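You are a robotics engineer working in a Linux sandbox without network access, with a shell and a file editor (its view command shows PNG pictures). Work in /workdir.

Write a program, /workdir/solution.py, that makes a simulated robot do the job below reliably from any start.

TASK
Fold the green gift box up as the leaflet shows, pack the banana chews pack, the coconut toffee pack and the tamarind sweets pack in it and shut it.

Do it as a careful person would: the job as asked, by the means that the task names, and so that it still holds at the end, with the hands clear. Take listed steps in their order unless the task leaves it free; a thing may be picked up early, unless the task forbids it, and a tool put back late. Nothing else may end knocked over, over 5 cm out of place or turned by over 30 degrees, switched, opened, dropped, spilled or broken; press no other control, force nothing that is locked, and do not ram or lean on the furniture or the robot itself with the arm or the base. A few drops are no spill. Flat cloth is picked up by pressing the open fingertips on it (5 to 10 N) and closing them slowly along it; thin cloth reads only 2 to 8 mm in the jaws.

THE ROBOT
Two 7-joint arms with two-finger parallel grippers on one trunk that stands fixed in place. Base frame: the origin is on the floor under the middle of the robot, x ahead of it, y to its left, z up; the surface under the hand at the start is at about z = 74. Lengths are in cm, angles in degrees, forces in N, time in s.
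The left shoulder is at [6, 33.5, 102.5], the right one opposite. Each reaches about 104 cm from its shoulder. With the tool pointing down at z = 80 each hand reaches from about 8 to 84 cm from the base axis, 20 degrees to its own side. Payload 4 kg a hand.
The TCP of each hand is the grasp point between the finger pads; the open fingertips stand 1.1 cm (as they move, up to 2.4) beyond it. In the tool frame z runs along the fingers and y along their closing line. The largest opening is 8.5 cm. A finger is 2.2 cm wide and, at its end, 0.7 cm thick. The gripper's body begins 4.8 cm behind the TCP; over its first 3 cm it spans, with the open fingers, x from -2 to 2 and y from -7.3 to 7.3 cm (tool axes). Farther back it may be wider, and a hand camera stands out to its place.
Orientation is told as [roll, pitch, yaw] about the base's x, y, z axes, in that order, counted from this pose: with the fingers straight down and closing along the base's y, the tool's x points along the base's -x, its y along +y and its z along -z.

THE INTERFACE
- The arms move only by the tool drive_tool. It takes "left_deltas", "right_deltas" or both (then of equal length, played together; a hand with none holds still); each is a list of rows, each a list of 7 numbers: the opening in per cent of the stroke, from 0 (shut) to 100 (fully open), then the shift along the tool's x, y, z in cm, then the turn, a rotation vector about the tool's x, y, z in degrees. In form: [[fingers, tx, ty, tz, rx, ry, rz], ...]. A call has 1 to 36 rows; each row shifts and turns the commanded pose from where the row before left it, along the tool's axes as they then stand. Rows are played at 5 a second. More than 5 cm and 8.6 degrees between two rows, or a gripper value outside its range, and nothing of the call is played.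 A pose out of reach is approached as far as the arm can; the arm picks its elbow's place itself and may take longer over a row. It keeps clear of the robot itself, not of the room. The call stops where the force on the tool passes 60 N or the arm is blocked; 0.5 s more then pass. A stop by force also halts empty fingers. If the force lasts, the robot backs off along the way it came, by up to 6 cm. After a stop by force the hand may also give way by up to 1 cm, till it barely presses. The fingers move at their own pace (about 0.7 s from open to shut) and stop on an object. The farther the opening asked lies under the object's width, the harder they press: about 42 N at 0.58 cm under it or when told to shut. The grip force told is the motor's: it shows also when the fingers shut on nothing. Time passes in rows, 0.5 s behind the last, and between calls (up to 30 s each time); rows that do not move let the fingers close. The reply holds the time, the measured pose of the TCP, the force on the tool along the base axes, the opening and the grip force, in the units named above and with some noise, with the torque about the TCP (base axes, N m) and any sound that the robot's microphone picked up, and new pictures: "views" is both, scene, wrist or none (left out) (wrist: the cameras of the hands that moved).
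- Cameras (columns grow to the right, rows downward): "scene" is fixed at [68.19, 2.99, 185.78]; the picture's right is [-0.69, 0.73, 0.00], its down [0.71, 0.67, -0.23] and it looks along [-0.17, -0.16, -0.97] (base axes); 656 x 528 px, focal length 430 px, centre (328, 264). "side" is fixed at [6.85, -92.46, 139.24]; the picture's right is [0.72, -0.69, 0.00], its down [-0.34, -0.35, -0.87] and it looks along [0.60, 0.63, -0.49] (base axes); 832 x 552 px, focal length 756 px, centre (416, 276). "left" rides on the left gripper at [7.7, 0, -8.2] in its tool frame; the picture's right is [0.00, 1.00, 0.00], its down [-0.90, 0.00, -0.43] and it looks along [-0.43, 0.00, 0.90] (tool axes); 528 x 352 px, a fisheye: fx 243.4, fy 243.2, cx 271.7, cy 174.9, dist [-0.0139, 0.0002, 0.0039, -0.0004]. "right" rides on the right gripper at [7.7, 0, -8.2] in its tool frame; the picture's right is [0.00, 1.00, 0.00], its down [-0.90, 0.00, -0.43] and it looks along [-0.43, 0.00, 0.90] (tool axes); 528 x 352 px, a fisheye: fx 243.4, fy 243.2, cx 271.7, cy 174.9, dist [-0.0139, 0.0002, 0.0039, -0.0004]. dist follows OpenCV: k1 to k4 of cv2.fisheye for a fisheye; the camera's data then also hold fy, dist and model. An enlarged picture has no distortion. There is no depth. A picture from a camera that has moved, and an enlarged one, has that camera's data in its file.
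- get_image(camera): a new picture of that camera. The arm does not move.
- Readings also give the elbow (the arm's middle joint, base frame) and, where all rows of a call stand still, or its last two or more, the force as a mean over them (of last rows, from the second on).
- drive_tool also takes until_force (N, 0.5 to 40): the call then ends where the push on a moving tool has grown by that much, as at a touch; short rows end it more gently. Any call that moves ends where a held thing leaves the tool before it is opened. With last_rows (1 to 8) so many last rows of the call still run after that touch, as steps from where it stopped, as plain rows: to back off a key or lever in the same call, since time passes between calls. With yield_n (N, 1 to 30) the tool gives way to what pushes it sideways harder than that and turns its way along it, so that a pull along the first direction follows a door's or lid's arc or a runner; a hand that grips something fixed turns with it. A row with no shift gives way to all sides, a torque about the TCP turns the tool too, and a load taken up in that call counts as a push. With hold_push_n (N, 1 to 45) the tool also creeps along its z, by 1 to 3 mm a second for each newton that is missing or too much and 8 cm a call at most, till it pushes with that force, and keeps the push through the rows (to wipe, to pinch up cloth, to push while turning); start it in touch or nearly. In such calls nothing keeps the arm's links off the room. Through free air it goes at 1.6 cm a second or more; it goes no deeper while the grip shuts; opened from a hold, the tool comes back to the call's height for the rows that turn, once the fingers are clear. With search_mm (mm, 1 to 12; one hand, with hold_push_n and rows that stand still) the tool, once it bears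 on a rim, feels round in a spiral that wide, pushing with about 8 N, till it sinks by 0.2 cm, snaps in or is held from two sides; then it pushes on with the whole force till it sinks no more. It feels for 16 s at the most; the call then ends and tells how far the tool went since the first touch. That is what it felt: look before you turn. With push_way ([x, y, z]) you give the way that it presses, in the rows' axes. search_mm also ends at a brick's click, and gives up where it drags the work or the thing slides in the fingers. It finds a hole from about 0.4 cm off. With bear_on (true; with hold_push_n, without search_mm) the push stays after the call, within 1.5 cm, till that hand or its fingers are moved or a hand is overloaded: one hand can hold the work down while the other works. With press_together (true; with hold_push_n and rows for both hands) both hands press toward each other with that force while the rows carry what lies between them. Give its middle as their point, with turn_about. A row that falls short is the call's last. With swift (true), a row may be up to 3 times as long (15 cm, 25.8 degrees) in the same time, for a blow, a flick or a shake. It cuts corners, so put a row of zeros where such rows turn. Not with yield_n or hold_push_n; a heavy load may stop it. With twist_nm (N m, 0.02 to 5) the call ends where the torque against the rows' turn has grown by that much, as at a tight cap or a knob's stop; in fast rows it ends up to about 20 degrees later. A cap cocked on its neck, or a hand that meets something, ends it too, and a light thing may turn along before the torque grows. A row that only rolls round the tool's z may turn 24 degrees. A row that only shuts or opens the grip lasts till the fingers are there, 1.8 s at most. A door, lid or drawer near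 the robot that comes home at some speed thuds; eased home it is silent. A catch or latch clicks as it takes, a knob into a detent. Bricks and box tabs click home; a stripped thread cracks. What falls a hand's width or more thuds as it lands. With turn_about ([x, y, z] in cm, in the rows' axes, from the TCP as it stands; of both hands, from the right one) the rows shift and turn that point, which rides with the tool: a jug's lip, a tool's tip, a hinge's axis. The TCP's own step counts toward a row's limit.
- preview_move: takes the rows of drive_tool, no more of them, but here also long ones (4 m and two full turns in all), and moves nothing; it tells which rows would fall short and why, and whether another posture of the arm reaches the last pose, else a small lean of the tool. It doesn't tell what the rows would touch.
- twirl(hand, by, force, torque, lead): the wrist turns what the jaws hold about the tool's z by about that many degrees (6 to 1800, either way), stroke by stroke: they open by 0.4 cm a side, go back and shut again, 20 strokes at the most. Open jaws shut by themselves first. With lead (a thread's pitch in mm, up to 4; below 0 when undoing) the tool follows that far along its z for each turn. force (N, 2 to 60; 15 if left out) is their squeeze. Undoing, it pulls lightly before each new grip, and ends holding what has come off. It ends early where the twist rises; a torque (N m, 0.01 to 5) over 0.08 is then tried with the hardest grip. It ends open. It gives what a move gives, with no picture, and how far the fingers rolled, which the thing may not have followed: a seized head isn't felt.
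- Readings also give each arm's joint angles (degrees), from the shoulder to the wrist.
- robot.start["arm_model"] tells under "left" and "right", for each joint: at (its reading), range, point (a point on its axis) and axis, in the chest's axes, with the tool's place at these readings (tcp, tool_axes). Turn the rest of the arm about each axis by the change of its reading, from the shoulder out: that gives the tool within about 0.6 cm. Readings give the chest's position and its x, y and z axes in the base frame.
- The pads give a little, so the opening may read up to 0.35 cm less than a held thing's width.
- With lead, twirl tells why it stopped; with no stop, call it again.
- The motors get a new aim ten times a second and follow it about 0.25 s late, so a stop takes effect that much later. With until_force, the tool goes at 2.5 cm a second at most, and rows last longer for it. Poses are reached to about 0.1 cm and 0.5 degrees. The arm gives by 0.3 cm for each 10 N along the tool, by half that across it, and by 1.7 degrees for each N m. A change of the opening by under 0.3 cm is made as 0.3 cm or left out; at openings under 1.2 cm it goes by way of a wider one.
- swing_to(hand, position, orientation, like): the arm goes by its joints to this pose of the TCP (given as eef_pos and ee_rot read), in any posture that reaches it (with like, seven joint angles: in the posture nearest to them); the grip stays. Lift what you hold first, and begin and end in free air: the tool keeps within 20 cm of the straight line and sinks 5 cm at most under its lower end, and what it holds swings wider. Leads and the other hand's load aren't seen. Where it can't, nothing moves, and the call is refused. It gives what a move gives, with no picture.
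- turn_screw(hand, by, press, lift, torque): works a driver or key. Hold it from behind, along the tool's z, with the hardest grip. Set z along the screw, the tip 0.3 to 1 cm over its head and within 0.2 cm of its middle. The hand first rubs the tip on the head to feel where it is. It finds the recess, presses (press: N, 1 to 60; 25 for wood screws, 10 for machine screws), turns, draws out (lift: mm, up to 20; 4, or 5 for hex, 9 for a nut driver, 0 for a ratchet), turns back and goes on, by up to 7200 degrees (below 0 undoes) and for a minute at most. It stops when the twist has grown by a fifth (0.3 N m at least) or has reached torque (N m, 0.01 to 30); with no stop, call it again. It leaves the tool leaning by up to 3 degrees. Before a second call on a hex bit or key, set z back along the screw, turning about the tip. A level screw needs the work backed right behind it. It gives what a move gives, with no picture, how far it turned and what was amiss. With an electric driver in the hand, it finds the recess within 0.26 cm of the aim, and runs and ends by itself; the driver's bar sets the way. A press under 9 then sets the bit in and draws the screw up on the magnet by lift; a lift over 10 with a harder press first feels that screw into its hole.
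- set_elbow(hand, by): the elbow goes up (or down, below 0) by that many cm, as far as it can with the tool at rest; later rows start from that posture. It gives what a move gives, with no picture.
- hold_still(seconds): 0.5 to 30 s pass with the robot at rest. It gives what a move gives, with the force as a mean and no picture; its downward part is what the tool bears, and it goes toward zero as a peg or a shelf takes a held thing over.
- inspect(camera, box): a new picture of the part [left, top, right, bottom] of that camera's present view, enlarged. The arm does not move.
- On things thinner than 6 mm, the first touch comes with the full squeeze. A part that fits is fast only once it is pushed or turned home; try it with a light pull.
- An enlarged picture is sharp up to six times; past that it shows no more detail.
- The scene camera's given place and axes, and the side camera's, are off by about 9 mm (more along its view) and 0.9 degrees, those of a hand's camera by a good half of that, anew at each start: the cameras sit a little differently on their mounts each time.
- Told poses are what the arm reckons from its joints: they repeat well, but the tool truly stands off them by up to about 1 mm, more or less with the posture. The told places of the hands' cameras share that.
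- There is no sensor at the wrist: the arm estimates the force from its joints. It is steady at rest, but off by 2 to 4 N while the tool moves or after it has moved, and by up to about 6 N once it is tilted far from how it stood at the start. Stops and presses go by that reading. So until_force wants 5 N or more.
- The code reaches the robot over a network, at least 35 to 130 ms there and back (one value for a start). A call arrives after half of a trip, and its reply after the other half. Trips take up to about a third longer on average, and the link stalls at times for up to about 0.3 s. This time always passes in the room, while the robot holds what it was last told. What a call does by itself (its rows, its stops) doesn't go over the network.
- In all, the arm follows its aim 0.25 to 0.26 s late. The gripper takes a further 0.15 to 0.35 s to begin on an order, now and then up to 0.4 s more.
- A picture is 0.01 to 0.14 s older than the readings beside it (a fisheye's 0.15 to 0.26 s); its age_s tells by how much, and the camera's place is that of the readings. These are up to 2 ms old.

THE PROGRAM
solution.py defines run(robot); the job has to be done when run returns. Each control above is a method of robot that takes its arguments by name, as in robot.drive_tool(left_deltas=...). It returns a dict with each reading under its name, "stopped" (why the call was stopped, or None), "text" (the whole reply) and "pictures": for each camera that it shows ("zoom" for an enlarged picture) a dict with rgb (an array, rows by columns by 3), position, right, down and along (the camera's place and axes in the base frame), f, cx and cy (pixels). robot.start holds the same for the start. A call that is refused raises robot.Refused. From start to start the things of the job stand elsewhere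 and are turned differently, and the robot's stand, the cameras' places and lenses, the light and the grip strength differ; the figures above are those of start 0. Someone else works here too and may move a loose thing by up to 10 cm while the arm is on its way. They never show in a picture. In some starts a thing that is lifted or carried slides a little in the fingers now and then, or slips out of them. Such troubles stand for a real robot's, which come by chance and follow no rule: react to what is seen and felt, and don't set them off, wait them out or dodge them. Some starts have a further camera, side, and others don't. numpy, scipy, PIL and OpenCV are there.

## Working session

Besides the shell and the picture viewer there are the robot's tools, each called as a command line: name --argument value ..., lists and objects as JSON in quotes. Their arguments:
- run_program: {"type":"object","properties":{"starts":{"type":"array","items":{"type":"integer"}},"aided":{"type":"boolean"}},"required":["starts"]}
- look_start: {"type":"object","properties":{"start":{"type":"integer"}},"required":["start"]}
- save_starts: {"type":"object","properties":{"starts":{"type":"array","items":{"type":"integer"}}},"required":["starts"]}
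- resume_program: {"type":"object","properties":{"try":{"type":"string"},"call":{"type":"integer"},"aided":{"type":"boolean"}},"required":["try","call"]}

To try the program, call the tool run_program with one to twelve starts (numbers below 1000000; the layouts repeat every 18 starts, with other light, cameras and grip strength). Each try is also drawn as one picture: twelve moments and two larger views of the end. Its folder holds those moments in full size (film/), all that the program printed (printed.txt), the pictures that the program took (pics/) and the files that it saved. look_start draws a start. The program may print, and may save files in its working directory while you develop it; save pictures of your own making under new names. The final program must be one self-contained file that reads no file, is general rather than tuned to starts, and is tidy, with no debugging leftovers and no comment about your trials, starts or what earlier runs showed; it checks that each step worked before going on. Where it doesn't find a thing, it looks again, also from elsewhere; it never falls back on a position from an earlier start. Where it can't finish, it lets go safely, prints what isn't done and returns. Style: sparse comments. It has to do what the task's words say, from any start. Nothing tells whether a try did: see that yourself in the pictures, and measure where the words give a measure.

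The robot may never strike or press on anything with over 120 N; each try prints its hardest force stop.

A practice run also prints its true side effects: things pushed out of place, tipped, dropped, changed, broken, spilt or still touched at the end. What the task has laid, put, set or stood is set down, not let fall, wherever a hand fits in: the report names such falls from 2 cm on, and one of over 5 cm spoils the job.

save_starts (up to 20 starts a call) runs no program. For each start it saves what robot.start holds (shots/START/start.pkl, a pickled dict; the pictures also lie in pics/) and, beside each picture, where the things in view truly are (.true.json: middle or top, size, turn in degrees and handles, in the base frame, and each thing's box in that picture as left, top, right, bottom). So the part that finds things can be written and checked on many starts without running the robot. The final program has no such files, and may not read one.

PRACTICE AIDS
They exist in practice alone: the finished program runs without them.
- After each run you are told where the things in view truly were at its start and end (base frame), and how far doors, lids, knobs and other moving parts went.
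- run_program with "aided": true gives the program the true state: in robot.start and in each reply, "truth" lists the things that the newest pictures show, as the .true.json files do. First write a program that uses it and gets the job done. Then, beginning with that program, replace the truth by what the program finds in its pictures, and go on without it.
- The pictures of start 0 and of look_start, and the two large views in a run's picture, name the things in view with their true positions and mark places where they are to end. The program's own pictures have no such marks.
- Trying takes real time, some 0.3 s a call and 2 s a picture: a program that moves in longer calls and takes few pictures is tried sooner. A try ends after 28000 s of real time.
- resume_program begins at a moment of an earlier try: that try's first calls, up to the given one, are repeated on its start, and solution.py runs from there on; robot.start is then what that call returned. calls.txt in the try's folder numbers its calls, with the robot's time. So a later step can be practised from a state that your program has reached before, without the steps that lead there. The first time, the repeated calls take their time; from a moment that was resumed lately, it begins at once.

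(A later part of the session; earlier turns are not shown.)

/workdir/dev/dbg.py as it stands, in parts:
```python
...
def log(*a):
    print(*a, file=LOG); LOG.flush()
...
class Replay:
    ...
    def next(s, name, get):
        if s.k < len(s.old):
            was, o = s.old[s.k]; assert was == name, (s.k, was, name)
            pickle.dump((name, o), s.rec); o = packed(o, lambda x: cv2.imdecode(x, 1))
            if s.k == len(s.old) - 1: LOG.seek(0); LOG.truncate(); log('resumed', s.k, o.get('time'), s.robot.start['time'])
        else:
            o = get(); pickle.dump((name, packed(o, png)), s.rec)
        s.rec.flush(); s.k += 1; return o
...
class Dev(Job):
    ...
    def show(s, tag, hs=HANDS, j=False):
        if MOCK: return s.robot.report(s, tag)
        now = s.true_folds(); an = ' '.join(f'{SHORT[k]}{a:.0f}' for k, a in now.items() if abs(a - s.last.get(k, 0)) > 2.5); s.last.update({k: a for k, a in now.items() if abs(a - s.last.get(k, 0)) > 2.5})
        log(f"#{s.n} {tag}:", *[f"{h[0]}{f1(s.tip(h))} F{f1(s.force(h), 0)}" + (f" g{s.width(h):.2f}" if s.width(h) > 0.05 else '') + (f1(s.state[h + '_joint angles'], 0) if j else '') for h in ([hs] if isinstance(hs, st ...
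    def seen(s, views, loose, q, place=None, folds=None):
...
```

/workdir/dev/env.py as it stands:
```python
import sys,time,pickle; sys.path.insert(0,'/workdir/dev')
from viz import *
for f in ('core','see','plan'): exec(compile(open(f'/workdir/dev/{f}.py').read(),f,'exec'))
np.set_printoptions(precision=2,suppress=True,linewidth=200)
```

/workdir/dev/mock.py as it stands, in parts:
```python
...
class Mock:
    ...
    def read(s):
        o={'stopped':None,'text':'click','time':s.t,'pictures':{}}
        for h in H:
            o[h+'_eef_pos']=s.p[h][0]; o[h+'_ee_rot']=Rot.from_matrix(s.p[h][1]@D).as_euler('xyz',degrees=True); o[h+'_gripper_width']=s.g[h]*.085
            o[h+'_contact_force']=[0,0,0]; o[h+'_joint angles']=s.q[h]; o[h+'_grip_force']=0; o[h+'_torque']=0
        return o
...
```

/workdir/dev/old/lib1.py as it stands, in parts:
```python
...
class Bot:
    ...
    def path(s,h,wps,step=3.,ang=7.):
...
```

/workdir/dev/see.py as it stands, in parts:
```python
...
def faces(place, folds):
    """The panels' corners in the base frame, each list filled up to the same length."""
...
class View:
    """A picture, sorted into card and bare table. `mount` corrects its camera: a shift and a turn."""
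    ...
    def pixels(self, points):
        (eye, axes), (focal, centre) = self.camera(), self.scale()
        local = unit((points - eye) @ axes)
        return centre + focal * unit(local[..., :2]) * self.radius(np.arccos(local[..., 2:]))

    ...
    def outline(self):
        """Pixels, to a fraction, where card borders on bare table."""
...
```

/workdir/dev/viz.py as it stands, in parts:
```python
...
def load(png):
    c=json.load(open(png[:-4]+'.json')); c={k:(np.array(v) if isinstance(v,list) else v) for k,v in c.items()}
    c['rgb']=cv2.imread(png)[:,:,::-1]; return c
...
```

run_program --starts '[2,4,6,9,12,13]' --aided true

```text
start 2: the program ran to its end; ended at 701 s after 265 calls; force stops 0; side effects: none; picture: runs/048_start2/film.png
truly, at the start (base frame, cm): green gift box middle [51.1, -7.1, 74.1], turned -58.0 degrees; banana chews pack middle [39.6, 31.8, 75.1], turned -110.0 degrees; green gift box inside top [51.4, -6.8, 74.3], turned -58.0 degrees; coconut toffee pack middle [55.1, 26.9, 75.1], turned 166.0 degrees; tamarind sweets pack middle [50.9, -33.8, 75.1], turned -104.0 degrees; green gift box right front ear middle [50.0, -23.7, 74.1], turned to -0.0 degrees (shut 90.0, open 0.0); green gift box right outer wall middle [58.6, -19.0, 74.1], turned to 0.0 degrees (shut 90.0, open 0.0); green gift box right wall top middle [60.5, -22.0, 74.1], turned to 0.0 degrees (shut 90.0, open 0.0); green gift box front wall middle [42.7, -12.3, 74.1], turned to 0.0 degrees (shut 90.0, open 0.0); green gift box left back ear middle [52.2, 9.6, 74.1], turned to 0.0 degrees (shut 90.0, open 0.0); green gift box right inner wall middle [62.4, -25.0, 74.1], turned to 0.0 degrees (shut 90.0, open 0.0); green gift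 box left lid wing middle [61.4, 13.7, 74.1], turned to 0.0 degrees (shut 90.0, open 0.0); green gift box left inner wall middle [39.8, 10.9, 74.1], turned to 0.0 degrees (shut 90.0, open 0.0); green gift box left wall top middle [41.7, 7.9, 74.1], turned to 0.0 degrees (shut 90.0, open 0.0); green gift box left outer wall middle [43.6, 4.9, 74.1], turned to 0.0 degrees (shut 90.0, open 0.0); green gift box right back ear middle [66.5, -13.3, 74.1], turned to 0.0 degrees (shut 90.0, open 0.0)
truly, at the end (base frame, cm): green gift box middle [50.2, 12.2, 74.1], turned -91.0 degrees; banana chews pack middle [34.7, 38.1, 75.1], turned 180.0 degrees; green gift box inside top [50.6, 12.2, 74.3], turned -91.0 degrees; coconut toffee pack middle [63.4, 38.0, 75.1], turned 180.0 degrees; tamarind sweets pack middle [50.8, -34.0, 75.1], turned 0.0 degrees; green gift box right wall top middle [50.0, 1.7, 80.7], turned to 84.7 degrees (shut 90.0, open 0.0); green gift box left wall top middle [50.3, 22.7, 80.7], turned to 89.1 degrees (shut 90.0, open 0.0); green gift box right lid wing middle [57.7, 2.4, 87.6], turned to 91.2 degrees (shut 90.0, open 0.0); green gift box left lid wing middle [58.0, 21.6, 87.6], turned to 93.3 degrees (shut 90.0, open 0.0); green gift box right front ear middle [46.4, 1.7, 77.3], turned to 89.6 degrees (shut 90.0, open 0.0); green gift box left front ear middle [46.7, 22.7, 77.3], turned to 89.6 degrees (shut 90.0, open 0.0); green gift box right outer wall middle [50.0, 1.3, 77.4], turned to 89.6 degrees (shut 90.0, open 0.0); green gift box left outer wall middle [50.4, 23.0, 77.4], turned to 89.6 degrees (shut 90.0, open 0.0); green gift box right inner wall middle [50.0, 2.0, 77.5], turned to 94.6 degrees (shut 90.0, open 0.0); green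 gift box left inner wall middle [50.3, 22.3, 77.5], turned to 90.3 degrees (shut 90.0, open 0.0); green gift box right back ear middle [53.7, 1.6, 77.3], turned to 89.6 degrees (shut 90.0, open 0.0)
truly, parts that move: green gift box right front ear turns from 90 (shut) to 0 (open) degrees: -0 at the start, -33.9 to 155 on the way, 89.6 at the end; green gift box right outer wall turns from 90 (shut) to 0 (open) degrees: 0 at the start, -0.1 to 90.5 on the way, 89.6 at the end; green gift box right wall top turns from 90 (shut) to 0 (open) degrees: 0 at the start, 0 to 89.1 on the way, 84.7 at the end; green gift box front wall turns from 90 (shut) to 0 (open) degrees: 0 at the start, 0 to 148.1 on the way, 89.9 at the end; green gift box left back ear turns from 90 (shut) to 0 (open) degrees: 0 at the start, -60.6 to 151.1 on the way, 89.6 at the end; green gift box right inner wall turns from 90 (shut) to 0 (open) degrees: 0 at the start, -0.1 to 137.8 on the way, 94.6 at the end; green gift box left lid wing turns from 90 (shut) to 0 (open) degrees: 0 at the start, -19.3 to 158.4 on the way, 93.3 at the end; green gift box left inner wall turns from 90 (shut) to 0 (open) degrees: 0 at the start, 0 to 133 on the way, 90.3 at the end

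start 4: the program ran to its end; ended at 815 s after 326 calls; force stops 0; side effects: none; picture: runs/048_start4/film.png
truly, at the start (base frame, cm): green gift box middle [60.7, 11.5, 74.1], turned -179.0 degrees; banana chews pack middle [34.7, 39.5, 75.1], turned 175.0 degrees; green gift box inside top [60.7, 11.1, 74.3], turned -179.0 degrees; coconut toffee pack middle [57.5, 31.1, 75.1], turned -47.0 degrees; tamarind sweets pack middle [44.5, -27.9, 75.1], turned 177.0 degrees; green gift box right lid wing middle [48.8, -8.4, 74.1], turned to 0.0 degrees (shut 90.0, open 0.0); green gift box right back ear middle [47.3, 1.6, 74.1], turned to 0.0 degrees (shut 90.0, open 0.0); green gift box lid middle [60.9, -8.1, 74.1], turned to 0.0 degrees (shut 90.0, open 0.0); green gift box right outer wall middle [46.6, 11.3, 74.1], turned to 0.0 degrees (shut 90.0, open 0.0); green gift box back wall middle [60.8, 1.6, 74.1], turned to -0.0 degrees (shut 90.0, open 0.0); green gift box right wall top middle [43.0, 11.3, 74.1], turned to 0.0 degrees (shut 90.0, open 0.0); green gift box right inner wall middle [39.4, 11.3, 74.1], turned to 0.0 degrees (shut 90.0, open 0.0); green gift box tuck flap middle [61.0, -17.5, 74.1], turned to -0.0 degrees (shut 90.0, open 0.0); green gift box right front ear middle [47.1, 21.1, 74.1], turned to -0.0 degrees (shut 90.0, open 0.0); green gift box front wall middle [60.5, 21.4, 74.1], turned to 0.0 degrees (shut 90.0, open 0.0); green gift box left lid wing middle [73.0, -8.1, 74.1], turned to 0.0 degrees (shut 90.0, open 0.0)
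truly, at the end (base frame, cm): green gift box middle [50.6, 11.1, 74.1], turned -93.0 degrees; banana chews pack middle [51.5, 17.7, 75.4], turned 178.0 degrees; green gift box inside top [51.0, 11.0, 74.3], turned -93.0 degrees; coconut toffee pack middle [50.8, 4.6, 75.4], turned 176.0 degrees; tamarind sweets pack middle [51.2, 11.0, 75.4], turned 177.0 degrees; green gift box left wall top middle [51.2, 21.6, 80.6], turned to 91.2 degrees (shut 90.0, open 0.0); green gift box right wall top middle [50.1, 0.5, 80.7], turned to 84.8 degrees (shut 90.0, open 0.0); green gift box left front ear middle [47.5, 21.7, 77.3], turned to 89.6 degrees (shut 90.0, open 0.0); green gift box right front ear middle [46.4, 0.7, 77.3], turned to 89.6 degrees (shut 90.0, open 0.0); green gift box left outer wall middle [51.2, 21.9, 77.4], turned to 89.6 degrees (shut 90.0, open 0.0); green gift box right outer wall middle [50.1, 0.2, 77.4], turned to 89.6 degrees (shut 90.0, open 0.0); green gift box left lid wing middle [51.1, 20.7, 78.0], turned to 91.6 degrees (shut 90.0, open 0.0); green gift box right lid wing middle [50.1, 1.5, 78.0], turned to 92.8 degrees (shut 90.0, open 0.0); green gift box right inner wall middle [50.1, 0.9, 77.5], turned to 94.6 degrees (shut 90.0, open 0.0); green gift box left inner wall middle [51.1, 21.2, 77.4], turned to 88.2 degrees (shut 90.0, open 0.0); green gift box left back ear middle [54.7, 21.4, 77.2], turned to 89.6 degrees (shut 90.0, open 0.0)
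truly, parts that move: green gift box right lid wing turns from 90 (shut) to 0 (open) degrees: 0 at the start, 0 to 157.3 on the way, 92.8 at the end; green gift box right back ear turns from 90 (shut) to 0 (open) degrees: 0 at the start, -15 to 150.6 on the way, 89.6 at the end; green gift box lid turns from 90 (shut) to 0 (open) degrees: 0 at the start, -51.3 to 90.9 on the way, 90.9 at the end; green gift box right outer wall turns from 90 (shut) to 0 (open) degrees: 0 at the start, -0.1 to 90.5 on the way, 89.6 at the end; green gift box back wall turns from 90 (shut) to 0 (open) degrees: -0 at the start, -0 to 147.7 on the way, 91.2 at the end; green gift box right wall top turns from 90 (shut) to 0 (open) degrees: 0 at the start, 0 to 87.8 on the way, 84.8 at the end; green gift box right inner wall turns from 90 (shut) to 0 (open) degrees: 0 at the start, 0 to 135.6 on the way, 94.6 at the end; green gift box tuck flap turns from 90 (shut) to 0 (open) degrees: -0 at the start, -0 to 134.2 on the way, 88.8 at the end

start 6: the program ran to its end; ended at 50 s after 14 calls; force stops 0; side effects: banana chews is still touched; picture: runs/048_start6/film.png
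truly, at the start (base frame, cm): green gift box middle [52.9, -6.1, 74.1], turned -68.0 degrees; banana chews pack middle [85.6, 28.4, 75.1], turned -44.0 degrees; green gift box inside top [53.2, -5.9, 74.3], turned -68.0 degrees; coconut toffee pack middle [67.6, 26.4, 75.1], turned -129.0 degrees; tamarind sweets pack middle [65.1, -38.9, 75.1], turned -15.0 degrees; green gift box left inner wall middle [44.8, 13.6, 74.1], turned to 0.0 degrees (shut 90.0, open 0.0); green gift box left back ear middle [56.7, 10.1, 74.1], turned to 0.0 degrees (shut 90.0, open 0.0); green gift box left wall top middle [46.1, 10.3, 74.1], turned to 0.0 degrees (shut 90.0, open 0.0); green gift box left outer wall middle [47.5, 7.0, 74.1], turned to 0.0 degrees (shut 90.0, open 0.0); green gift box left lid wing middle [66.5, 12.7, 74.1], turned to 0.0 degrees (shut 90.0, open 0.0); green gift box right front ear middle [49.0, -22.2, 74.1], turned to -0.0 degrees (shut 90.0, open 0.0); green gift box left front ear middle [38.7, 2.7, 74.1], turned to -0.0 degrees (shut 90.0, open 0.0); green gift box right wall top middle [59.6, -22.4, 74.1], turned to 0.0 degrees (shut 90.0, open 0.0); green gift box right outer wall middle [58.2, -19.1, 74.1], turned to 0.0 degrees (shut 90.0, open 0.0); green gift box right inner wall middle [61.0, -25.7, 74.1], turned to 0.0 degrees (shut 90.0, open 0.0); green gift box back wall middle [62.0, -2.3, 74.1], turned to -0.0 degrees (shut 90.0, open 0.0)
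truly, at the end (base frame, cm): green gift box middle [52.9, -6.1, 74.1], turned -68.0 degrees; banana chews pack middle [82.4, 30.2, 78.5], turned -76.0 degrees; green gift box inside top [53.2, -5.9, 74.3], turned -68.0 degrees; coconut toffee pack middle [67.6, 26.4, 75.1], turned -129.0 degrees; tamarind sweets pack middle [65.1, -38.9, 75.1], turned -15.0 degrees; green gift box left lid wing middle [66.5, 12.7, 74.1], turned to 0.0 degrees (shut 90.0, open 0.0); green gift box tuck flap middle [79.7, 5.0, 74.1], turned to -0.0 degrees (shut 90.0, open 0.0); green gift box lid middle [71.0, 1.5, 74.1], turned to 0.0 degrees (shut 90.0, open 0.0); green gift box left back ear middle [56.7, 10.1, 74.1], turned to 0.0 degrees (shut 90.0, open 0.0); green gift box right front ear middle [49.0, -22.2, 74.1], turned to -0.0 degrees (shut 90.0, open 0.0); green gift box back wall middle [62.0, -2.3, 74.1], turned to -0.0 degrees (shut 90.0, open 0.0); green gift box left inner wall middle [44.8, 13.6, 74.1], turned to 0.0 degrees (shut 90.0, open 0.0); green gift box front wall middle [43.7, -9.8, 74.1], turned to 0.0 degrees (shut 90.0, open 0.0); green gift box right wall top middle [59.6, -22.4, 74.1], turned to 0.0 degrees (shut 90.0, open 0.0); green gift box right outer wall middle [58.2, -19.1, 74.1], turned to 0.0 degrees (shut 90.0, open 0.0); green gift box left wall top middle [46.1, 10.3, 74.1], turned to 0.0 degrees (shut 90.0, open 0.0)
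truly, parts that move: green gift box left inner wall turns from 90 (shut) to 0 (open) degrees: 0 at the start, 0 to 0 on the way, 0 at the end; green gift box left back ear turns from 90 (shut) to 0 (open) degrees: 0 at the start, 0 to 0 on the way, 0 at the end; green gift box left wall top turns from 90 (shut) to 0 (open) degrees: 0 at the start, 0 to 0 on the way, 0 at the end; green gift box left outer wall turns from 90 (shut) to 0 (open) degrees: 0 at the start, 0 to 0 on the way, 0 at the end; green gift box left lid wing turns from 90 (shut) to 0 (open) degrees: 0 at the start, 0 to 0 on the way, 0 at the end; green gift box right front ear turns from 90 (shut) to 0 (open) degrees: -0 at the start, -0 to -0 on the way, -0 at the end; green gift box left front ear turns from 90 (shut) to 0 (open) degrees: -0 at the start, -0 to -0 on the way, -0 at the end; green gift box right wall top turns from 90 (shut) to 0 (open) degrees: 0 at the start, 0 to 0 on the way, 0 at the end

start 9: the program ran to its end; ended at 937 s after 388 calls; force stops 0; side effects: none; picture: runs/048_start9/film.png
truly, at the start (base frame, cm): green gift box middle [59.1, 1.0, 74.1], turned 63.0 degrees; banana chews pack middle [34.4, 37.1, 75.1], turned -4.0 degrees; green gift box inside top [58.7, 1.2, 74.3], turned 63.0 degrees; coconut toffee pack middle [64.7, 40.5, 75.1], turned 149.0 degrees; tamarind sweets pack middle [43.5, -29.9, 75.1], turned 164.0 degrees; green gift box left back ear middle [44.2, -6.4, 74.1], turned to 0.0 degrees (shut 90.0, open 0.0); green gift box left outer wall middle [52.6, -11.5, 74.1], turned to 0.0 degrees (shut 90.0, open 0.0); green gift box left wall top middle [50.9, -14.7, 74.1], turned to 0.0 degrees (shut 90.0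, open 0.0); green gift box left lid wing middle [35.9, -0.6, 74.1], turned to 0.0 degrees (shut 90.0, open 0.0); green gift box left inner wall middle [49.3, -17.8, 74.1], turned to 0.0 degrees (shut 90.0, open 0.0); green gift box back wall middle [50.3, 5.6, 74.1], turned to -0.0 degrees (shut 90.0, open 0.0); green gift box right lid wing middle [47.1, 20.9, 74.1], turned to 0.0 degrees (shut 90.0, open 0.0); green gift box lid middle [41.6, 10.1, 74.1], turned to 0.0 degrees (shut 90.0, open 0.0); green gift box left front ear middle [61.5, -15.5, 74.1], turned to -0.0 degrees (shut 90.0, open 0.0); green gift box right back ear middle [56.6, 17.5, 74.1], turned to 0.0 degrees (shut 90.0, open 0.0); green gift box front wall middle [67.8, -3.5, 74.1], turned to 0.0 degrees (shut 90.0, open 0.0)
truly, at the end (base frame, cm): green gift box middle [48.9, 13.2, 74.1], turned -87.0 degrees; banana chews pack middle [49.1, 19.6, 75.4], turned 4.0 degrees; green gift box inside top [49.3, 13.2, 74.3], turned -87.0 degrees; coconut toffee pack middle [49.8, 6.7, 75.4], turned 3.0 degrees; tamarind sweets pack middle [49.5, 13.1, 75.4], turned -177.0 degrees; green gift box left wall top middle [48.4, 23.7, 80.7], turned to 89.4 degrees (shut 90.0, open 0.0); green gift box right wall top middle [49.5, 2.7, 80.7], turned to 84.0 degrees (shut 90.0, open 0.0); green gift box left front ear middle [44.7, 23.5, 77.3], turned to 89.6 degrees (shut 90.0, open 0.0); green gift box right front ear middle [45.8, 2.5, 77.3], turned to 89.6 degrees (shut 90.0, open 0.0); green gift box left outer wall middle [48.4, 24.0, 77.4], turned to 89.6 degrees (shut 90.0, open 0.0); green gift box right outer wall middle [49.5, 2.3, 77.4], turned to 89.6 degrees (shut 90.0, open 0.0); green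 gift box left lid wing middle [48.4, 22.8, 78.0], turned to 92.3 degrees (shut 90.0, open 0.0); green gift box right inner wall middle [49.4, 3.0, 77.5], turned to 95.4 degrees (shut 90.0, open 0.0); green gift box left inner wall middle [48.4, 23.3, 77.5], turned to 90.0 degrees (shut 90.0, open 0.0); green gift box right lid wing middle [49.4, 3.6, 78.0], turned to 93.5 degrees (shut 90.0, open 0.0); green gift box left back ear middle [52.0, 23.8, 77.2], turned to 89.6 degrees (shut 90.0, open 0.0)
truly, parts that move: green gift box left back ear turns from 90 (shut) to 0 (open) degrees: 0 at the start, -25.5 to 149 on the way, 89.6 at the end; green gift box left outer wall turns from 90 (shut) to 0 (open) degrees: 0 at the start, -0.1 to 91 on the way, 89.6 at the end; green gift box left wall top turns from 90 (shut) to 0 (open) degrees: 0 at the start, 0 to 91.1 on the way, 89.4 at the end; green gift box left lid wing turns from 90 (shut) to 0 (open) degrees: 0 at the start, -18.8 to 156.7 on the way, 92.3 at the end; green gift box left inner wall turns from 90 (shut) to 0 (open) degrees: 0 at the start, 0 to 135.9 on the way, 90 at the end; green gift box back wall turns from 90 (shut) to 0 (open) degrees: -0 at the start, -0 to 145.6 on the way, 91.2 at the end; green gift box right lid wing turns from 90 (shut) to 0 (open) degrees: 0 at the start, -0.2 to 158.8 on the way, 93.5 at the end; green gift box lid turns from 90 (shut) to 0 (open) degrees: 0 at the start, -51 to 90.9 on the way, 90.9 at the end

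start 12: the program ran to its end; ended at 721 s after 274 calls; force stops 0; side effects: none; picture: runs/048_start12/film.png
truly, at the start (base frame, cm): green gift box middle [48.5, -6.4, 74.1], turned 150.0 degrees; banana chews pack middle [36.1, 22.0, 75.1], turned 22.0 degrees; green gift box inside top [48.3, -6.7, 74.3], turned 150.0 degrees; coconut toffee pack middle [54.2, 37.4, 75.1], turned 18.0 degrees; tamarind sweets pack middle [49.3, -42.4, 75.1], turned -149.0 degrees; green gift box right front ear middle [41.9, 8.9, 74.1], turned to -0.0 degrees (shut 90.0, open 0.0); green gift box front wall middle [53.5, 2.2, 74.1], turned to 0.0 degrees (shut 90.0, open 0.0); green gift box left lid wing middle [49.0, -29.6, 74.1], turned to 0.0 degrees (shut 90.0, open 0.0); green gift box left back ear middle [55.2, -21.6, 74.1], turned to 0.0 degrees (shut 90.0, open 0.0); green gift box lid middle [38.6, -23.3, 74.1], turned to 0.0 degrees (shut 90.0, open 0.0); green gift box back wall middle [43.5, -14.9, 74.1], turned to -0.0 degrees (shut 90.0, open 0.0); green gift box tuck flap middle [33.8, -31.4, 74.1], turned to -0.0 degrees (shut 90.0, open 0.0); green gift box right outer wall middle [36.4, 0.8, 74.1], turned to 0.0 degrees (shut 90.0, open 0.0); green gift box left outer wall middle [60.7, -13.5, 74.1], turned to 0.0 degrees (shut 90.0, open 0.0); green gift box right wall top middle [33.3, 2.6, 74.1], turned to 0.0 degrees (shut 90.0, open 0.0); green gift box left wall top middle [63.8, -15.3, 74.1], turned to 0.0 degrees (shut 90.0, open 0.0)
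truly, at the end (base frame, cm): green gift box middle [50.8, 11.2, 74.1], turned -93.0 degrees; banana chews pack middle [35.1, 34.0, 75.1], turned 0.0 degrees; green gift box inside top [51.2, 11.2, 74.3], turned -93.0 degrees; coconut toffee pack middle [60.1, 40.9, 75.1], turned 1.0 degrees; tamarind sweets pack middle [49.3, -42.4, 75.1], turned -149.0 degrees; green gift box left wall top middle [51.2, 21.8, 80.6], turned to 91.3 degrees (shut 90.0, open 0.0); green gift box right wall top middle [50.3, 0.7, 80.7], turned to 87.6 degrees (shut 90.0, open 0.0); green gift box left lid wing middle [60.3, 22.9, 86.9], turned to 3.9 degrees (shut 90.0, open 0.0); green gift box right lid wing middle [59.4, -1.3, 86.8], turned to 0.5 degrees (shut 90.0, open 0.0); green gift box left front ear middle [47.6, 21.9, 77.3], turned to 89.6 degrees (shut 90.0, open 0.0); green gift box left outer wall middle [51.3, 22.1, 77.4], turned to 89.6 degrees (shut 90.0, open 0.0); green gift box right front ear middle [46.7, 0.9, 77.3], turned to 89.6 degrees (shut 90.0, open 0.0); green gift box right outer wall middle [50.3, 0.4, 77.4], turned to 89.6 degrees (shut 90.0, open 0.0); green gift box left inner wall middle [51.2, 21.4, 77.4], turned to 88.1 degrees (shut 90.0, open 0.0); green gift box right inner wall middle [50.3, 1.1, 77.5], turned to 91.7 degrees (shut 90.0, open 0.0); green gift box left back ear middle [54.9, 21.6, 77.3], turned to 89.6 degrees (shut 90.0, open 0.0)
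truly, parts that move: green gift box right front ear turns from 90 (shut) to 0 (open) degrees: -0 at the start, -33.9 to 153.7 on the way, 89.6 at the end; green gift box front wall turns from 90 (shut) to 0 (open) degrees: 0 at the start, 0 to 148 on the way, 90.3 at the end; green gift box left lid wing turns from 90 (shut) to 0 (open) degrees: 0 at the start, -19.5 to 72.8 on the way, 3.9 at the end; green gift box left back ear turns from 90 (shut) to 0 (open) degrees: 0 at the start, -58.7 to 152.2 on the way, 89.6 at the end; green gift box lid turns from 90 (shut) to 0 (open) degrees: 0 at the start, -42.4 to 0.1 on the way, -21.2 at the end; green gift box back wall turns from 90 (shut) to 0 (open) degrees: -0 at the start, -0 to 155 on the way, 89.5 at the end; green gift box tuck flap turns from 90 (shut) to 0 (open) degrees: -0 at the start, -0 to 0.2 on the way, 0.1 at the end; green gift box right outer wall turns from 90 (shut) to 0 (open) degrees: 0 at the start, -0.1 to 90.5 on the way, 89.6 at the end

start 13: the program ran to its end; ended at 831 s after 344 calls; force stops 0; side effects: none; picture: runs/048_start13/film.png
truly, at the start (base frame, cm): green gift box middle [59.4, 6.3, 74.1], turned -167.0 degrees; banana chews pack middle [48.5, 34.7, 75.1], turned 81.0 degrees; green gift box inside top [59.5, 5.9, 74.3], turned -167.0 degrees; coconut toffee pack middle [63.2, 29.0, 75.1], turned -90.0 degrees; tamarind sweets pack middle [42.9, -30.5, 75.1], turned -167.0 degrees; green gift box right lid wing middle [52.1, -15.7, 74.1], turned to 0.0 degrees (shut 90.0, open 0.0); green gift box right back ear middle [48.5, -6.3, 74.1], turned to 0.0 degrees (shut 90.0, open 0.0); green gift box front wall middle [57.2, 15.9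, 74.1], turned to 0.0 degrees (shut 90.0, open 0.0); green gift box right inner wall middle [38.7, 1.5, 74.1], turned to 0.0 degrees (shut 90.0, open 0.0); green gift box right wall top middle [42.2, 2.3, 74.1], turned to 0.0 degrees (shut 90.0, open 0.0); green gift box right outer wall middle [45.7, 3.1, 74.1], turned to 0.0 degrees (shut 90.0, open 0.0); green gift box right front ear middle [44.0, 12.8, 74.1], turned to -0.0 degrees (shut 90.0, open 0.0); green gift box lid middle [63.9, -12.8, 74.1], turned to 0.0 degrees (shut 90.0, open 0.0); green gift box back wall middle [61.7, -3.3, 74.1], turned to -0.0 degrees (shut 90.0, open 0.0); green gift box left front ear middle [70.3, 18.9, 74.1], turned to -0.0 degrees (shut 90.0, open 0.0); green gift box tuck flap middle [66.0, -22.0, 74.1], turned to -0.0 degrees (shut 90.0, open 0.0)
truly, at the end (base frame, cm): green gift box middle [51.3, 11.5, 74.1], turned -90.0 degrees; banana chews pack middle [51.8, 17.9, 75.4], turned 0.0 degrees; green gift box inside top [51.7, 11.5, 74.3], turned -90.0 degrees; coconut toffee pack middle [51.9, 5.0, 75.4], turned 179.0 degrees; tamarind sweets pack middle [52.0, 11.4, 75.4], turned 180.0 degrees; green gift box left wall top middle [51.4, 22.0, 80.7], turned to 89.7 degrees (shut 90.0, open 0.0); green gift box right wall top middle [51.2, 1.0, 80.7], turned to 84.1 degrees (shut 90.0, open 0.0); green gift box left front ear middle [47.7, 22.0, 77.3], turned to 89.6 degrees (shut 90.0, open 0.0); green gift box left outer wall middle [51.4, 22.3, 77.4], turned to 89.6 degrees (shut 90.0, open 0.0); green gift box right front ear middle [47.5, 1.0, 77.3], turned to 89.6 degrees (shut 90.0, open 0.0); green gift box right outer wall middle [51.2, 0.6, 77.4], turned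 to 89.6 degrees (shut 90.0, open 0.0); green gift box left lid wing middle [51.3, 21.1, 78.0], turned to 92.9 degrees (shut 90.0, open 0.0); green gift box left inner wall middle [51.4, 21.6, 77.5], turned to 89.7 degrees (shut 90.0, open 0.0); green gift box right inner wall middle [51.2, 1.4, 77.5], turned to 95.2 degrees (shut 90.0, open 0.0); green gift box right lid wing middle [51.2, 1.9, 78.0], turned to 93.3 degrees (shut 90.0, open 0.0); green gift box left back ear middle [55.0, 22.0, 77.2], turned to 89.6 degrees (shut 90.0, open 0.0)
truly, parts that move: green gift box right lid wing turns from 90 (shut) to 0 (open) degrees: 0 at the start, -0.5 to 158.3 on the way, 93.3 at the end; green gift box right back ear turns from 90 (shut) to 0 (open) degrees: 0 at the start, -15.5 to 150 on the way, 89.6 at the end; green gift box front wall turns from 90 (shut) to 0 (open) degrees: 0 at the start, 0 to 147.7 on the way, 89.2 at the end; green gift box right inner wall turns from 90 (shut) to 0 (open) degrees: 0 at the start, 0 to 137.9 on the way, 95.2 at the end; green gift box right wall top turns from 90 (shut) to 0 (open) degrees: 0 at the start, 0 to 87.3 on the way, 84.1 at the end; green gift box right outer wall turns from 90 (shut) to 0 (open) degrees: 0 at the start, -0.1 to 90.5 on the way, 89.6 at the end; green gift box right front ear turns from 90 (shut) to 0 (open) degrees: -0 at the start, -34.2 to 153.1 on the way, 89.6 at the end; green gift box lid turns from 90 (shut) to 0 (open) degrees: 0 at the start, -51.8 to 90.9 on the way, 90.9 at the end
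```

```bash
cd /workdir; for r in 2 6 12; do echo == $r; tail -n 22 runs/048_start$r/log.txt | grep -v '^ *\(File\|~\|try\|self\)' | cut -c1-210; done; for r in 4 9 13; do echo == $r; grep -c TROUBLE runs/048_start$r/log.txt; grep 'NOT DONE\|TROUBLE\|FAILED\|in box\|Failed' runs/048_start$r/log.txt; tail -n 2 runs/048_start$r/log.txt; done
```

```text
== 2
#252 tuck: l[-2.0 8.4 22.3] F[1 1 1][-2 39 -14 68 -17 76 85] box[-0.1 -0.1 -0.2] TK79
TROUBLE crease the tuck flap the card is not in the jaws
#252 trouble: l[-2.0 8.4 22.3] F[1 1 1][-2 39 -14 68 -17 76 85] r[10.4 -1.5 4.2] F[-0 0 -0] g0.96[58 41 12 104 29 23 104] box[-0.1 -0.1 -0.2] 
#263 LOOK t698 [50.3 12.2 -91.0] q0.83 box[0.0 -0.1 -0.0] TK8/77 LID26/-28 FW87/90 BW63
NOT DONE crease the tuck flap
y", line 1197, in run
    log(f'#{s.n} STEP', what); Job.fold(s, what, *a, **k)
    raise Failed(f'could not {what}')
<run_path>.Failed: could not crease the tuck flap

#264 FAILED: l[-22.1 -4.0 17.0] F[1 0 1] g8.53[-27 25 -34 104 17 55 167] r[22.0 -3.9 17.0] F[0 0 2] g8.53[7 32 -35 93 21 61 130] box[0.0 -0.1 -0.1] 
== 6
#6 banana 0.75 [85.5 28.0 316.0] err[-0.1 -0.4 0.0]
#6 tamarind 0.85 [64.8 -38.9 345.0] err[-0.3 -0.0 0.0]
#6 coconut 0.80 [67.7 26.2 230.0] err[0.1 -0.2 -1.0]
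#6 LOOK t6 [52.8 -6.1 -67.9] q0.88 box[0.0 0.1 0.1]
route [53 -6 -68] [52 -0 -75] [51 5 -83] [50 11 -90]
#8 banana 0.66 [85.4 28.7 316.0] err[-0.2 0.3 0.0]
#11 gripped: l[-0.1 -0.0 1.2] F[0 1 0] g5.00 box[0.0 0.1 0.1] 
   #13>> left hand out of reach, approached as far as the arm can: row 5 (row 5: joint 4 at its end (1 is at the shoulder); short by 0.7 cm and 8.0 degrees)
    if self.park(s, name, parking_place(name, self.packs, table, room, s)):
    return self.move({hand: poses}, **args)
    raise Failed(reply['stopped'] or f'the {short[0]} hand fell short')
<run_path>.Failed: the left hand fell short

#13 FAILED: l[-8.3 8.4 4.6] F[0 1 1] g5.00[-11 86 -12 2 -18 90 86] r[32.0 67.0 36.9] F[-0 0 -1] g8.53[-25 10 -39 84 6 88 166] box[0.0 0.1 0.1] 
== 12
#263 trouble: l[-10.5 0.0 12.8] F[1 -1 -1] g4.40[6 31 -12 96 8 54 72] r[19.4 0.3 14.0] F[-1 1 -1][-2 86 -118 87 -92 -117 175] box[-0.1 0.4 -0.2] 
   #264>> right hand out of reach, approached as far as the arm can: row 9 (row 9: joint 6, 7 at its end (1 is at the shoulder); short by 1.1 cm and 1.0 degrees)
   #265>> right hand out of reach, approached as far as the arm can: row 1 (row 1: joint 6, 7 at its end (1 is at the shoulder); short by 1.0 cm and 0.0 degrees)
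#273 LOOK t720 [50.9 11.2 -92.7] q0.98 box[-0.0 -0.1 0.1] RO90/90 RT65/88 RI90/92 FW76 BW90 LID-21
NOT DONE lock a side
in run
    log(f'#{s.n} STEP', what); Job.fold(s, what, *a, **k)
    raise Failed(f'could not {what}')
<run_path>.Failed: could not lock a side

#273 FAILED: l[-22.0 -4.5 16.9] F[1 -1 0] g8.53[-25 26 -35 103 18 56 166] r[22.0 -4.4 17.0] F[-1 -0 -0] g8.53[7 31 -34 95 20 60 130] box[-0.0 -0.1 0.1] 
== 4
0
   in box [ -6.3   0.4 270. ]
   in box [  6.1   0.5 268.1]
   in box [ -0.    0.4 270.1]
#320 shut: l[-0.0 -4.9 6.6] F[-2 -0 4] g6.92 box[-0.1 -0.2 0.2] LID91 TK89
#326 LOOK t815 [50.6 11.1 -93.2] q1.00 box[-0.0 -0.0 0.3] LID88 TK90 FW90 BW92
== 9
0
   in box [-6.   0.4 90.4]
   in box [ 6.2  0.4 88.4]
   in box [ -0.    0.4 270.3]
#382 shut: l[0.0 -4.9 6.6] F[-3 -1 2] g6.84 box[-0.1 -0.1 0.1] LID91 FW89 TK89
#388 LOOK t936 [49.0 13.1 -87.1] q0.98 box[-0.1 -0.1 0.0] LID88 TK90 FW89 BW92
== 13
0
   in box [-5.8  0.3 91.2]
   in box [  6.2   0.4 268.1]
   in box [  0.    0.5 270.1]
#338 shut: l[-0.0 -5.0 6.6] F[-1 -1 4] g6.88 box[-0.1 -0.0 0.6] FW89 LID91 TK89
#344 LOOK t830 [51.4 11.5 -90.3] q0.95 box[-0.0 -0.1 0.0] LID86 TK92 FW82 BW92
```

```bash
cd /workdir; grep -A14 'STEP fold the wings in' runs/048_start2/log.txt | cut -c1-200; echo; tac runs/048_start12/log.txt | grep -m1 -B30 'STEP lock' | tac | head -22 | cut -c1-200
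```

```text
#229 STEP fold the wings in
#230 pinched: l[-6.7 8.2 13.7] F[-2 -1 0] g1.77[-22 60 -20 70 -37 80 105] r[6.8 8.1 13.8] F[-1 -4 2] g1.77[5 56 -7 76 -60 67 105] box[-0.2 -0.2 0.1] LW158 RW155 LID-20
#237 LOOK t629 [50.3 12.0 -90.6] q0.86 box[0.0 -0.1 0.4] LW94/94 RW90/91 FW87/90 BW92 LID-22/-21
#238 STEP crease the tuck flap
#239 holds: r[10.5 -1.4 4.2] F[0 1 -0] g0.96 box[0.0 -0.1 -0.1] LW94 RW91
#240 tuck: l[-1.9 8.3 22.2] F[1 1 0] g0.29[-2 39 -15 68 -16 75 84] box[0.0 -0.1 -0.1] LID-8
#241 folded: l[-2.0 15.0 14.5] F[1 -2 5] g0.29[-27 74 -50 131 14 -74 137] box[-0.2 -0.2 -0.1] tilt1 BW85 LID-50 TK133
#249 LOOK t663 [50.3 12.1 -90.7] q0.83 box[0.1 -0.1 -0.3] TK9/76 LID24/-27 FW87/90 BW64
NOT DONE crease the tuck flap
#251 holds: r[10.4 -1.4 4.2] F[-0 1 0] g0.96 box[-0.1 -0.1 -0.2] RT86 RI94 BW90 LID-27
#252 tuck: l[-2.0 8.4 22.3] F[1 1 1][-2 39 -14 68 -17 76 85] box[-0.1 -0.1 -0.2] TK79
TROUBLE crease the tuck flap the card is not in the jaws
#252 trouble: l[-2.0 8.4 22.3] F[1 1 1][-2 39 -14 68 -17 76 85] r[10.4 -1.5 4.2] F[-0 0 -0] g0.96[58 41 12 104 29 23 104] box[-0.1 -0.1 -0.2] 
#263 LOOK t698 [50.3 12.2 -91.0] q0.83 box[0.0 -0.1 -0.0] TK8/77 LID26/-28 FW87/90 BW63
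NOT DONE crease the tuck flap

#204 STEP lock a side
#206 drawn: l[-10.5 0.0 6.8] F[1 -4 19] g4.50[5 37 -13 100 11 44 70] box[-0.0 -0.1 0.0] RT1 RI33
   #208>> stopped in row 9 (right hand): the held thing left the tool; the commanded pose is now the measured one
#209 down: r[9.9 3.2 3.2] F[-5 1 3] g2.29[21 52 -41 96 -108 -50 78] box[0.1 -0.1 0.2] RO90 RT22 RI136
#210 clamp: r[10.5 3.1 3.1] F[-5 3 2] g0.99[36 49 -25 108 -86 -48 45] box[0.1 -0.1 -0.0] RT53 RI125
   #211>> stopped in row 4 (left hand): the held thing left the tool; the commanded pose is now the measured one
   #217>> heard: click, click
#218 pressed: r[10.3 3.0 1.5] F[2 -4 28] g1.36 box[-0.0 -0.3 0.8] RT90 RI90
   #219>> right hand out of reach, approached as far as the arm can: row 28 (row 28: joint 6, 7 at its end (1 is at the shoulder); short by 0.5 cm and 5.0 degrees)
TROUBLE lock a side the right hand fell short
#219 trouble: l[-10.5 -0.0 12.8] F[1 1 0] g4.28[4 32 -15 96 10 54 70] r[19.5 0.1 13.9] F[-1 1 -1][-2 86 -118 87 -92 -117 175] box[0.1 -0.3 0.9] 
   #220>> right hand out of reach, approached as far as the arm can: row 9 (row 9: joint 6, 7 at its end (1 is at the shoulder); short by 1.1 cm and 1.0 degrees)
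   #221>> right hand out of reach, approached as far as the arm can: row 1 (row 1: joint 6, 7 at its end (1 is at the shoulder); short by 1.0 cm and 0.0 degrees)
#229 LOOK t620 [50.4 11.2 -92.4] q0.99 box[-0.0 -0.1 0.4] RO89/90 RT69/90 RI90/90 FW83 BW90 LID-21
NOT DONE lock a side
#231 drawn: l[-10.5 0.1 6.8] F[1 -4 15] g4.53[7 37 -10 100 9 44 70] box[-0.0 -0.1 0.3] LID-21
#233 down: r[10.0 3.2 3.0] F[-3 1 -0] g2.23[16 56 -49 96 -101 -56 75] box[-0.0 -0.1 0.2] RT87
#234 clamp: r[10.5 3.1 3.0] F[-1 3 3] g0.96[28 53 -37 108 -81 -57 46] box[-0.0 -0.1 0.2] RI93
   #235>> stopped in row 4 (left hand): the held thing left the tool; the commanded pose is now the measured one
#242 pressed: r[10.2 3.1 1.5] F[1 -1 28] g1.27 box[-0.1 -0.0 0.2] 
#247 pressed: r[10.1 3.3 1.6] F[-1 -1 30] g1.33 box[-0.3 0.2 0.3] 
#252 pressed: r[10.2 3.1 1.5] F[3 -3 30] g1.36 box[-0.2 0.2 0.0] 
```

```bash
cd /workdir; for r in 2 4 9 12 13; do echo == $r; grep 'LOOK' runs/048_start$r/log.txt | grep 'BW' | sed 's/LOOK t[0-9]* \[[^]]*\]//; s/box\[[^]]*\]//' | python3 -c "
import sys,re
for l in sys.stdin:
    bad=[m for m in re.findall(r'([A-Z]+)(-?\d+)/(-?\d+)',l) if abs(int(m[1])-int(m[2]))>5]
    q=float(re.search(r'q([\d.]+)',l)[1])
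    if bad or q<0.8: print(l.split()[0],q,*[f'{a}{b}/{c}' for a,b,c in bad],end=' | ')
"; echo; done
```

```text
== 2
#126 0.89 RBE94/88 | #140 0.87 LFE81/88 | #176 0.77 LT62/90 LI73/90 | #195 0.69 | #214 0.77 | #249 0.83 TK9/76 LID24/-27 | #263 0.83 TK8/77 LID26/-28 | 
== 4
#116 0.95 RFE83/89 | #148 0.84 LI23/32 | #170 0.91 LT79/92 | #188 0.91 RI47/40 | #242 0.88 LID-13/-28 | #287 0.79 | #297 0.71 | #316 0.77 | 
== 9
#232 0.98 LI97/89 | #269 0.99 RT71/86 | #283 1.0 LID-18/-10 | #292 0.96 LID-17/-10 | #349 0.78 | #359 0.69 | #378 0.71 | 
== 12
#136 0.95 RFE82/89 | #168 0.87 LO56/49 LI18/32 | #229 0.99 RT69/90 | #273 0.98 RT65/88 | 
== 13
#138 0.99 RFE81/88 | #188 0.99 LT67/90 | #225 0.98 RT56/86 RI84/93 | #239 1.0 FW83/91 | #248 0.96 FW82/91 | #260 0.96 FW82/91 | #305 0.76 | #315 0.74 | #334 0.81 FW83/90 | 
```

```bash
cd /workdir; cat > dev/joints.py <<'E'
import pickle,sys,re,numpy as np
def replies(r):
    f=open(f'/workdir/runs/{r}/replies.pkl','rb')
    while 1:
        try: yield pickle.load(f)
        except EOFError: return
if __name__=='__main__':
    r,h,a,b=sys.argv[1:5]
    for k,(n,o) in enumerate(replies(r)):
        if int(a)<=k<=int(b) and h+'_eef_pos' in o: print(k,np.round(o[h+'_joint angles']).astype(int),np.round(o[h+'_elbow']).astype(int))
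E
python3 - <<'E'
import sys; sys.path.insert(0,'/workdir/dev')
from joints import *
for st in (2,4,9,12,13):
    r=f'048_start{st}'; L=open(f'/workdir/runs/{r}/log.txt').read(); R=list(replies(r))
    ks=[int(k) for k in re.findall(r'#(\d+) STEP lock',L)][:2]; ps=[int(k) for k in re.findall(r'#(\d+) pressed',L)]
    for h,k in zip(('left','right'),ks):
        p=min(x for x in ps if x>k)
        while p+5 in ps: p+=5
        print(st,h[0],*[str(np.round(R[j][1][h+'_joint angles']).astype(int)).replace('  ',' ') for j in (k+1,p,p+1,p+2)])
E
cat > tmp/t8.py <<'E'
exec(open('/workdir/dev/env.py').read())
def looks(r):
    f=open(f'/workdir/runs/{r}/looks.pkl','rb')
    while 1:
        try: yield pickle.load(f)
        except EOFError: return
def views_of(L): return [View(dict(v,rgb=cv2.imdecode(v['rgb'],1)),m) for v,m in L['views']]
def draw(L,models,w=520):
    ims=[]
    for v in views_of(L):
        im=np.ascontiguousarray(v.lens['rgb'][...,::-1]).copy()
        for (place,folds),col in zip(models,((0,255,255),(0,0,255))):
            for c in faces(place,folds):
                pts=np.concatenate([np.linspace(a,b,6) for a,b in zip(c[:-1],c[1:])]); cv2.polylines(im,[(v.pixels(pts)*8).astype(np.int32)],True,col,1,cv2.LINE_AA,3)
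        for x,y in v.outline().astype(int): im[y,x]=255,0,255
        s=min(w/im.shape[1],w*0.8/im.shape[0]); im=cv2.resize(im,None,fx=s,fy=s,interpolation=cv2.INTER_AREA); o=np.zeros((int(w*0.8)+1,w+1,3),np.uint8); o[:im.shape[0],:im.shape[1]]=im; ims.append(o)
    return np.hstack(ims)
if __name__=='__main__':
    rows=[]
    for a in sys.argv[1:]:
        r,n=a.split(':'); L=next(L for L in looks(r) if L['n']==int(n)); rows.append(draw(L,[(L['place'],L['folds'])]))
    cv2.imwrite('/workdir/tmp/m.png',np.vstack(rows))
E
python3 tmp/t8.py 048_start2:249 048_start4:242
```

```text
2 l [-69 86 -93 88 39 78 165] [ 32 43 13 136 -13 -32 -14] [ -3 27 -8 100  5 53 82] [-23 24 -31 106 15 54 165]
2 r [-50 72 -78 103 28 43 156] [ 76 53 38 111 -34  0 -22] [37 34 14 87 -9 60 70] [ 22 28 -9 95  5 57 148]
4 l [-66 87 -95 83 40 81 166] [ 31 43 13 135 -9 -32 -14] [ -6 29 -12 97  7 55 82] [-26 26 -36 104 19 56 163]
4 r [-52 71 -78 109 31 38 151] [ 80 55 43 110 -40  4 -21] [ 41 34 20 89 -13 59 70] [ 28 27 -2 96  1 57 147]
9 l [-72 87 -94 88 39 79 165] [ 27 42  9 138 -13 -35 -11] [ -5 26 -6 102  3 52 85] [-24 22 -28 107 13 54 168]
9 r [-47 72 -78 105 29 40 154] [ 80 55 42 108 -40  4 -19] [ 43 35 20 86 -13 61 71] [ 29 28 -2 94  1 58 149]
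12 l [-66 88 -96 82 40 82 166] [ 29 43 12 135 -8 -33 -13] [ -8 28 -14 98  8 54 82] [-27 27 -38 103 19 57 164]
12 r [-51 70 -77 109 28 36 154] [ 36 51 -24 108 -83 -46 42] [ -2  86 -118  87 -92 -117 175] [ -2  81 -118  84 -97 -118 175]
13 l [-67 86 -94 84 39 80 166] [ 30 43 11 135 -12 -32 -12] [ -4 28 -10 98  6 54 83] [-24 25 -33 104 16 55 165]
13 r [-50 72 -78 105 30 41 154] [ 77 54 41 109 -40  3 -19] [ 40 35 19 87 -12 60 70] [ 26 28 -4 94  2 58 148]
```

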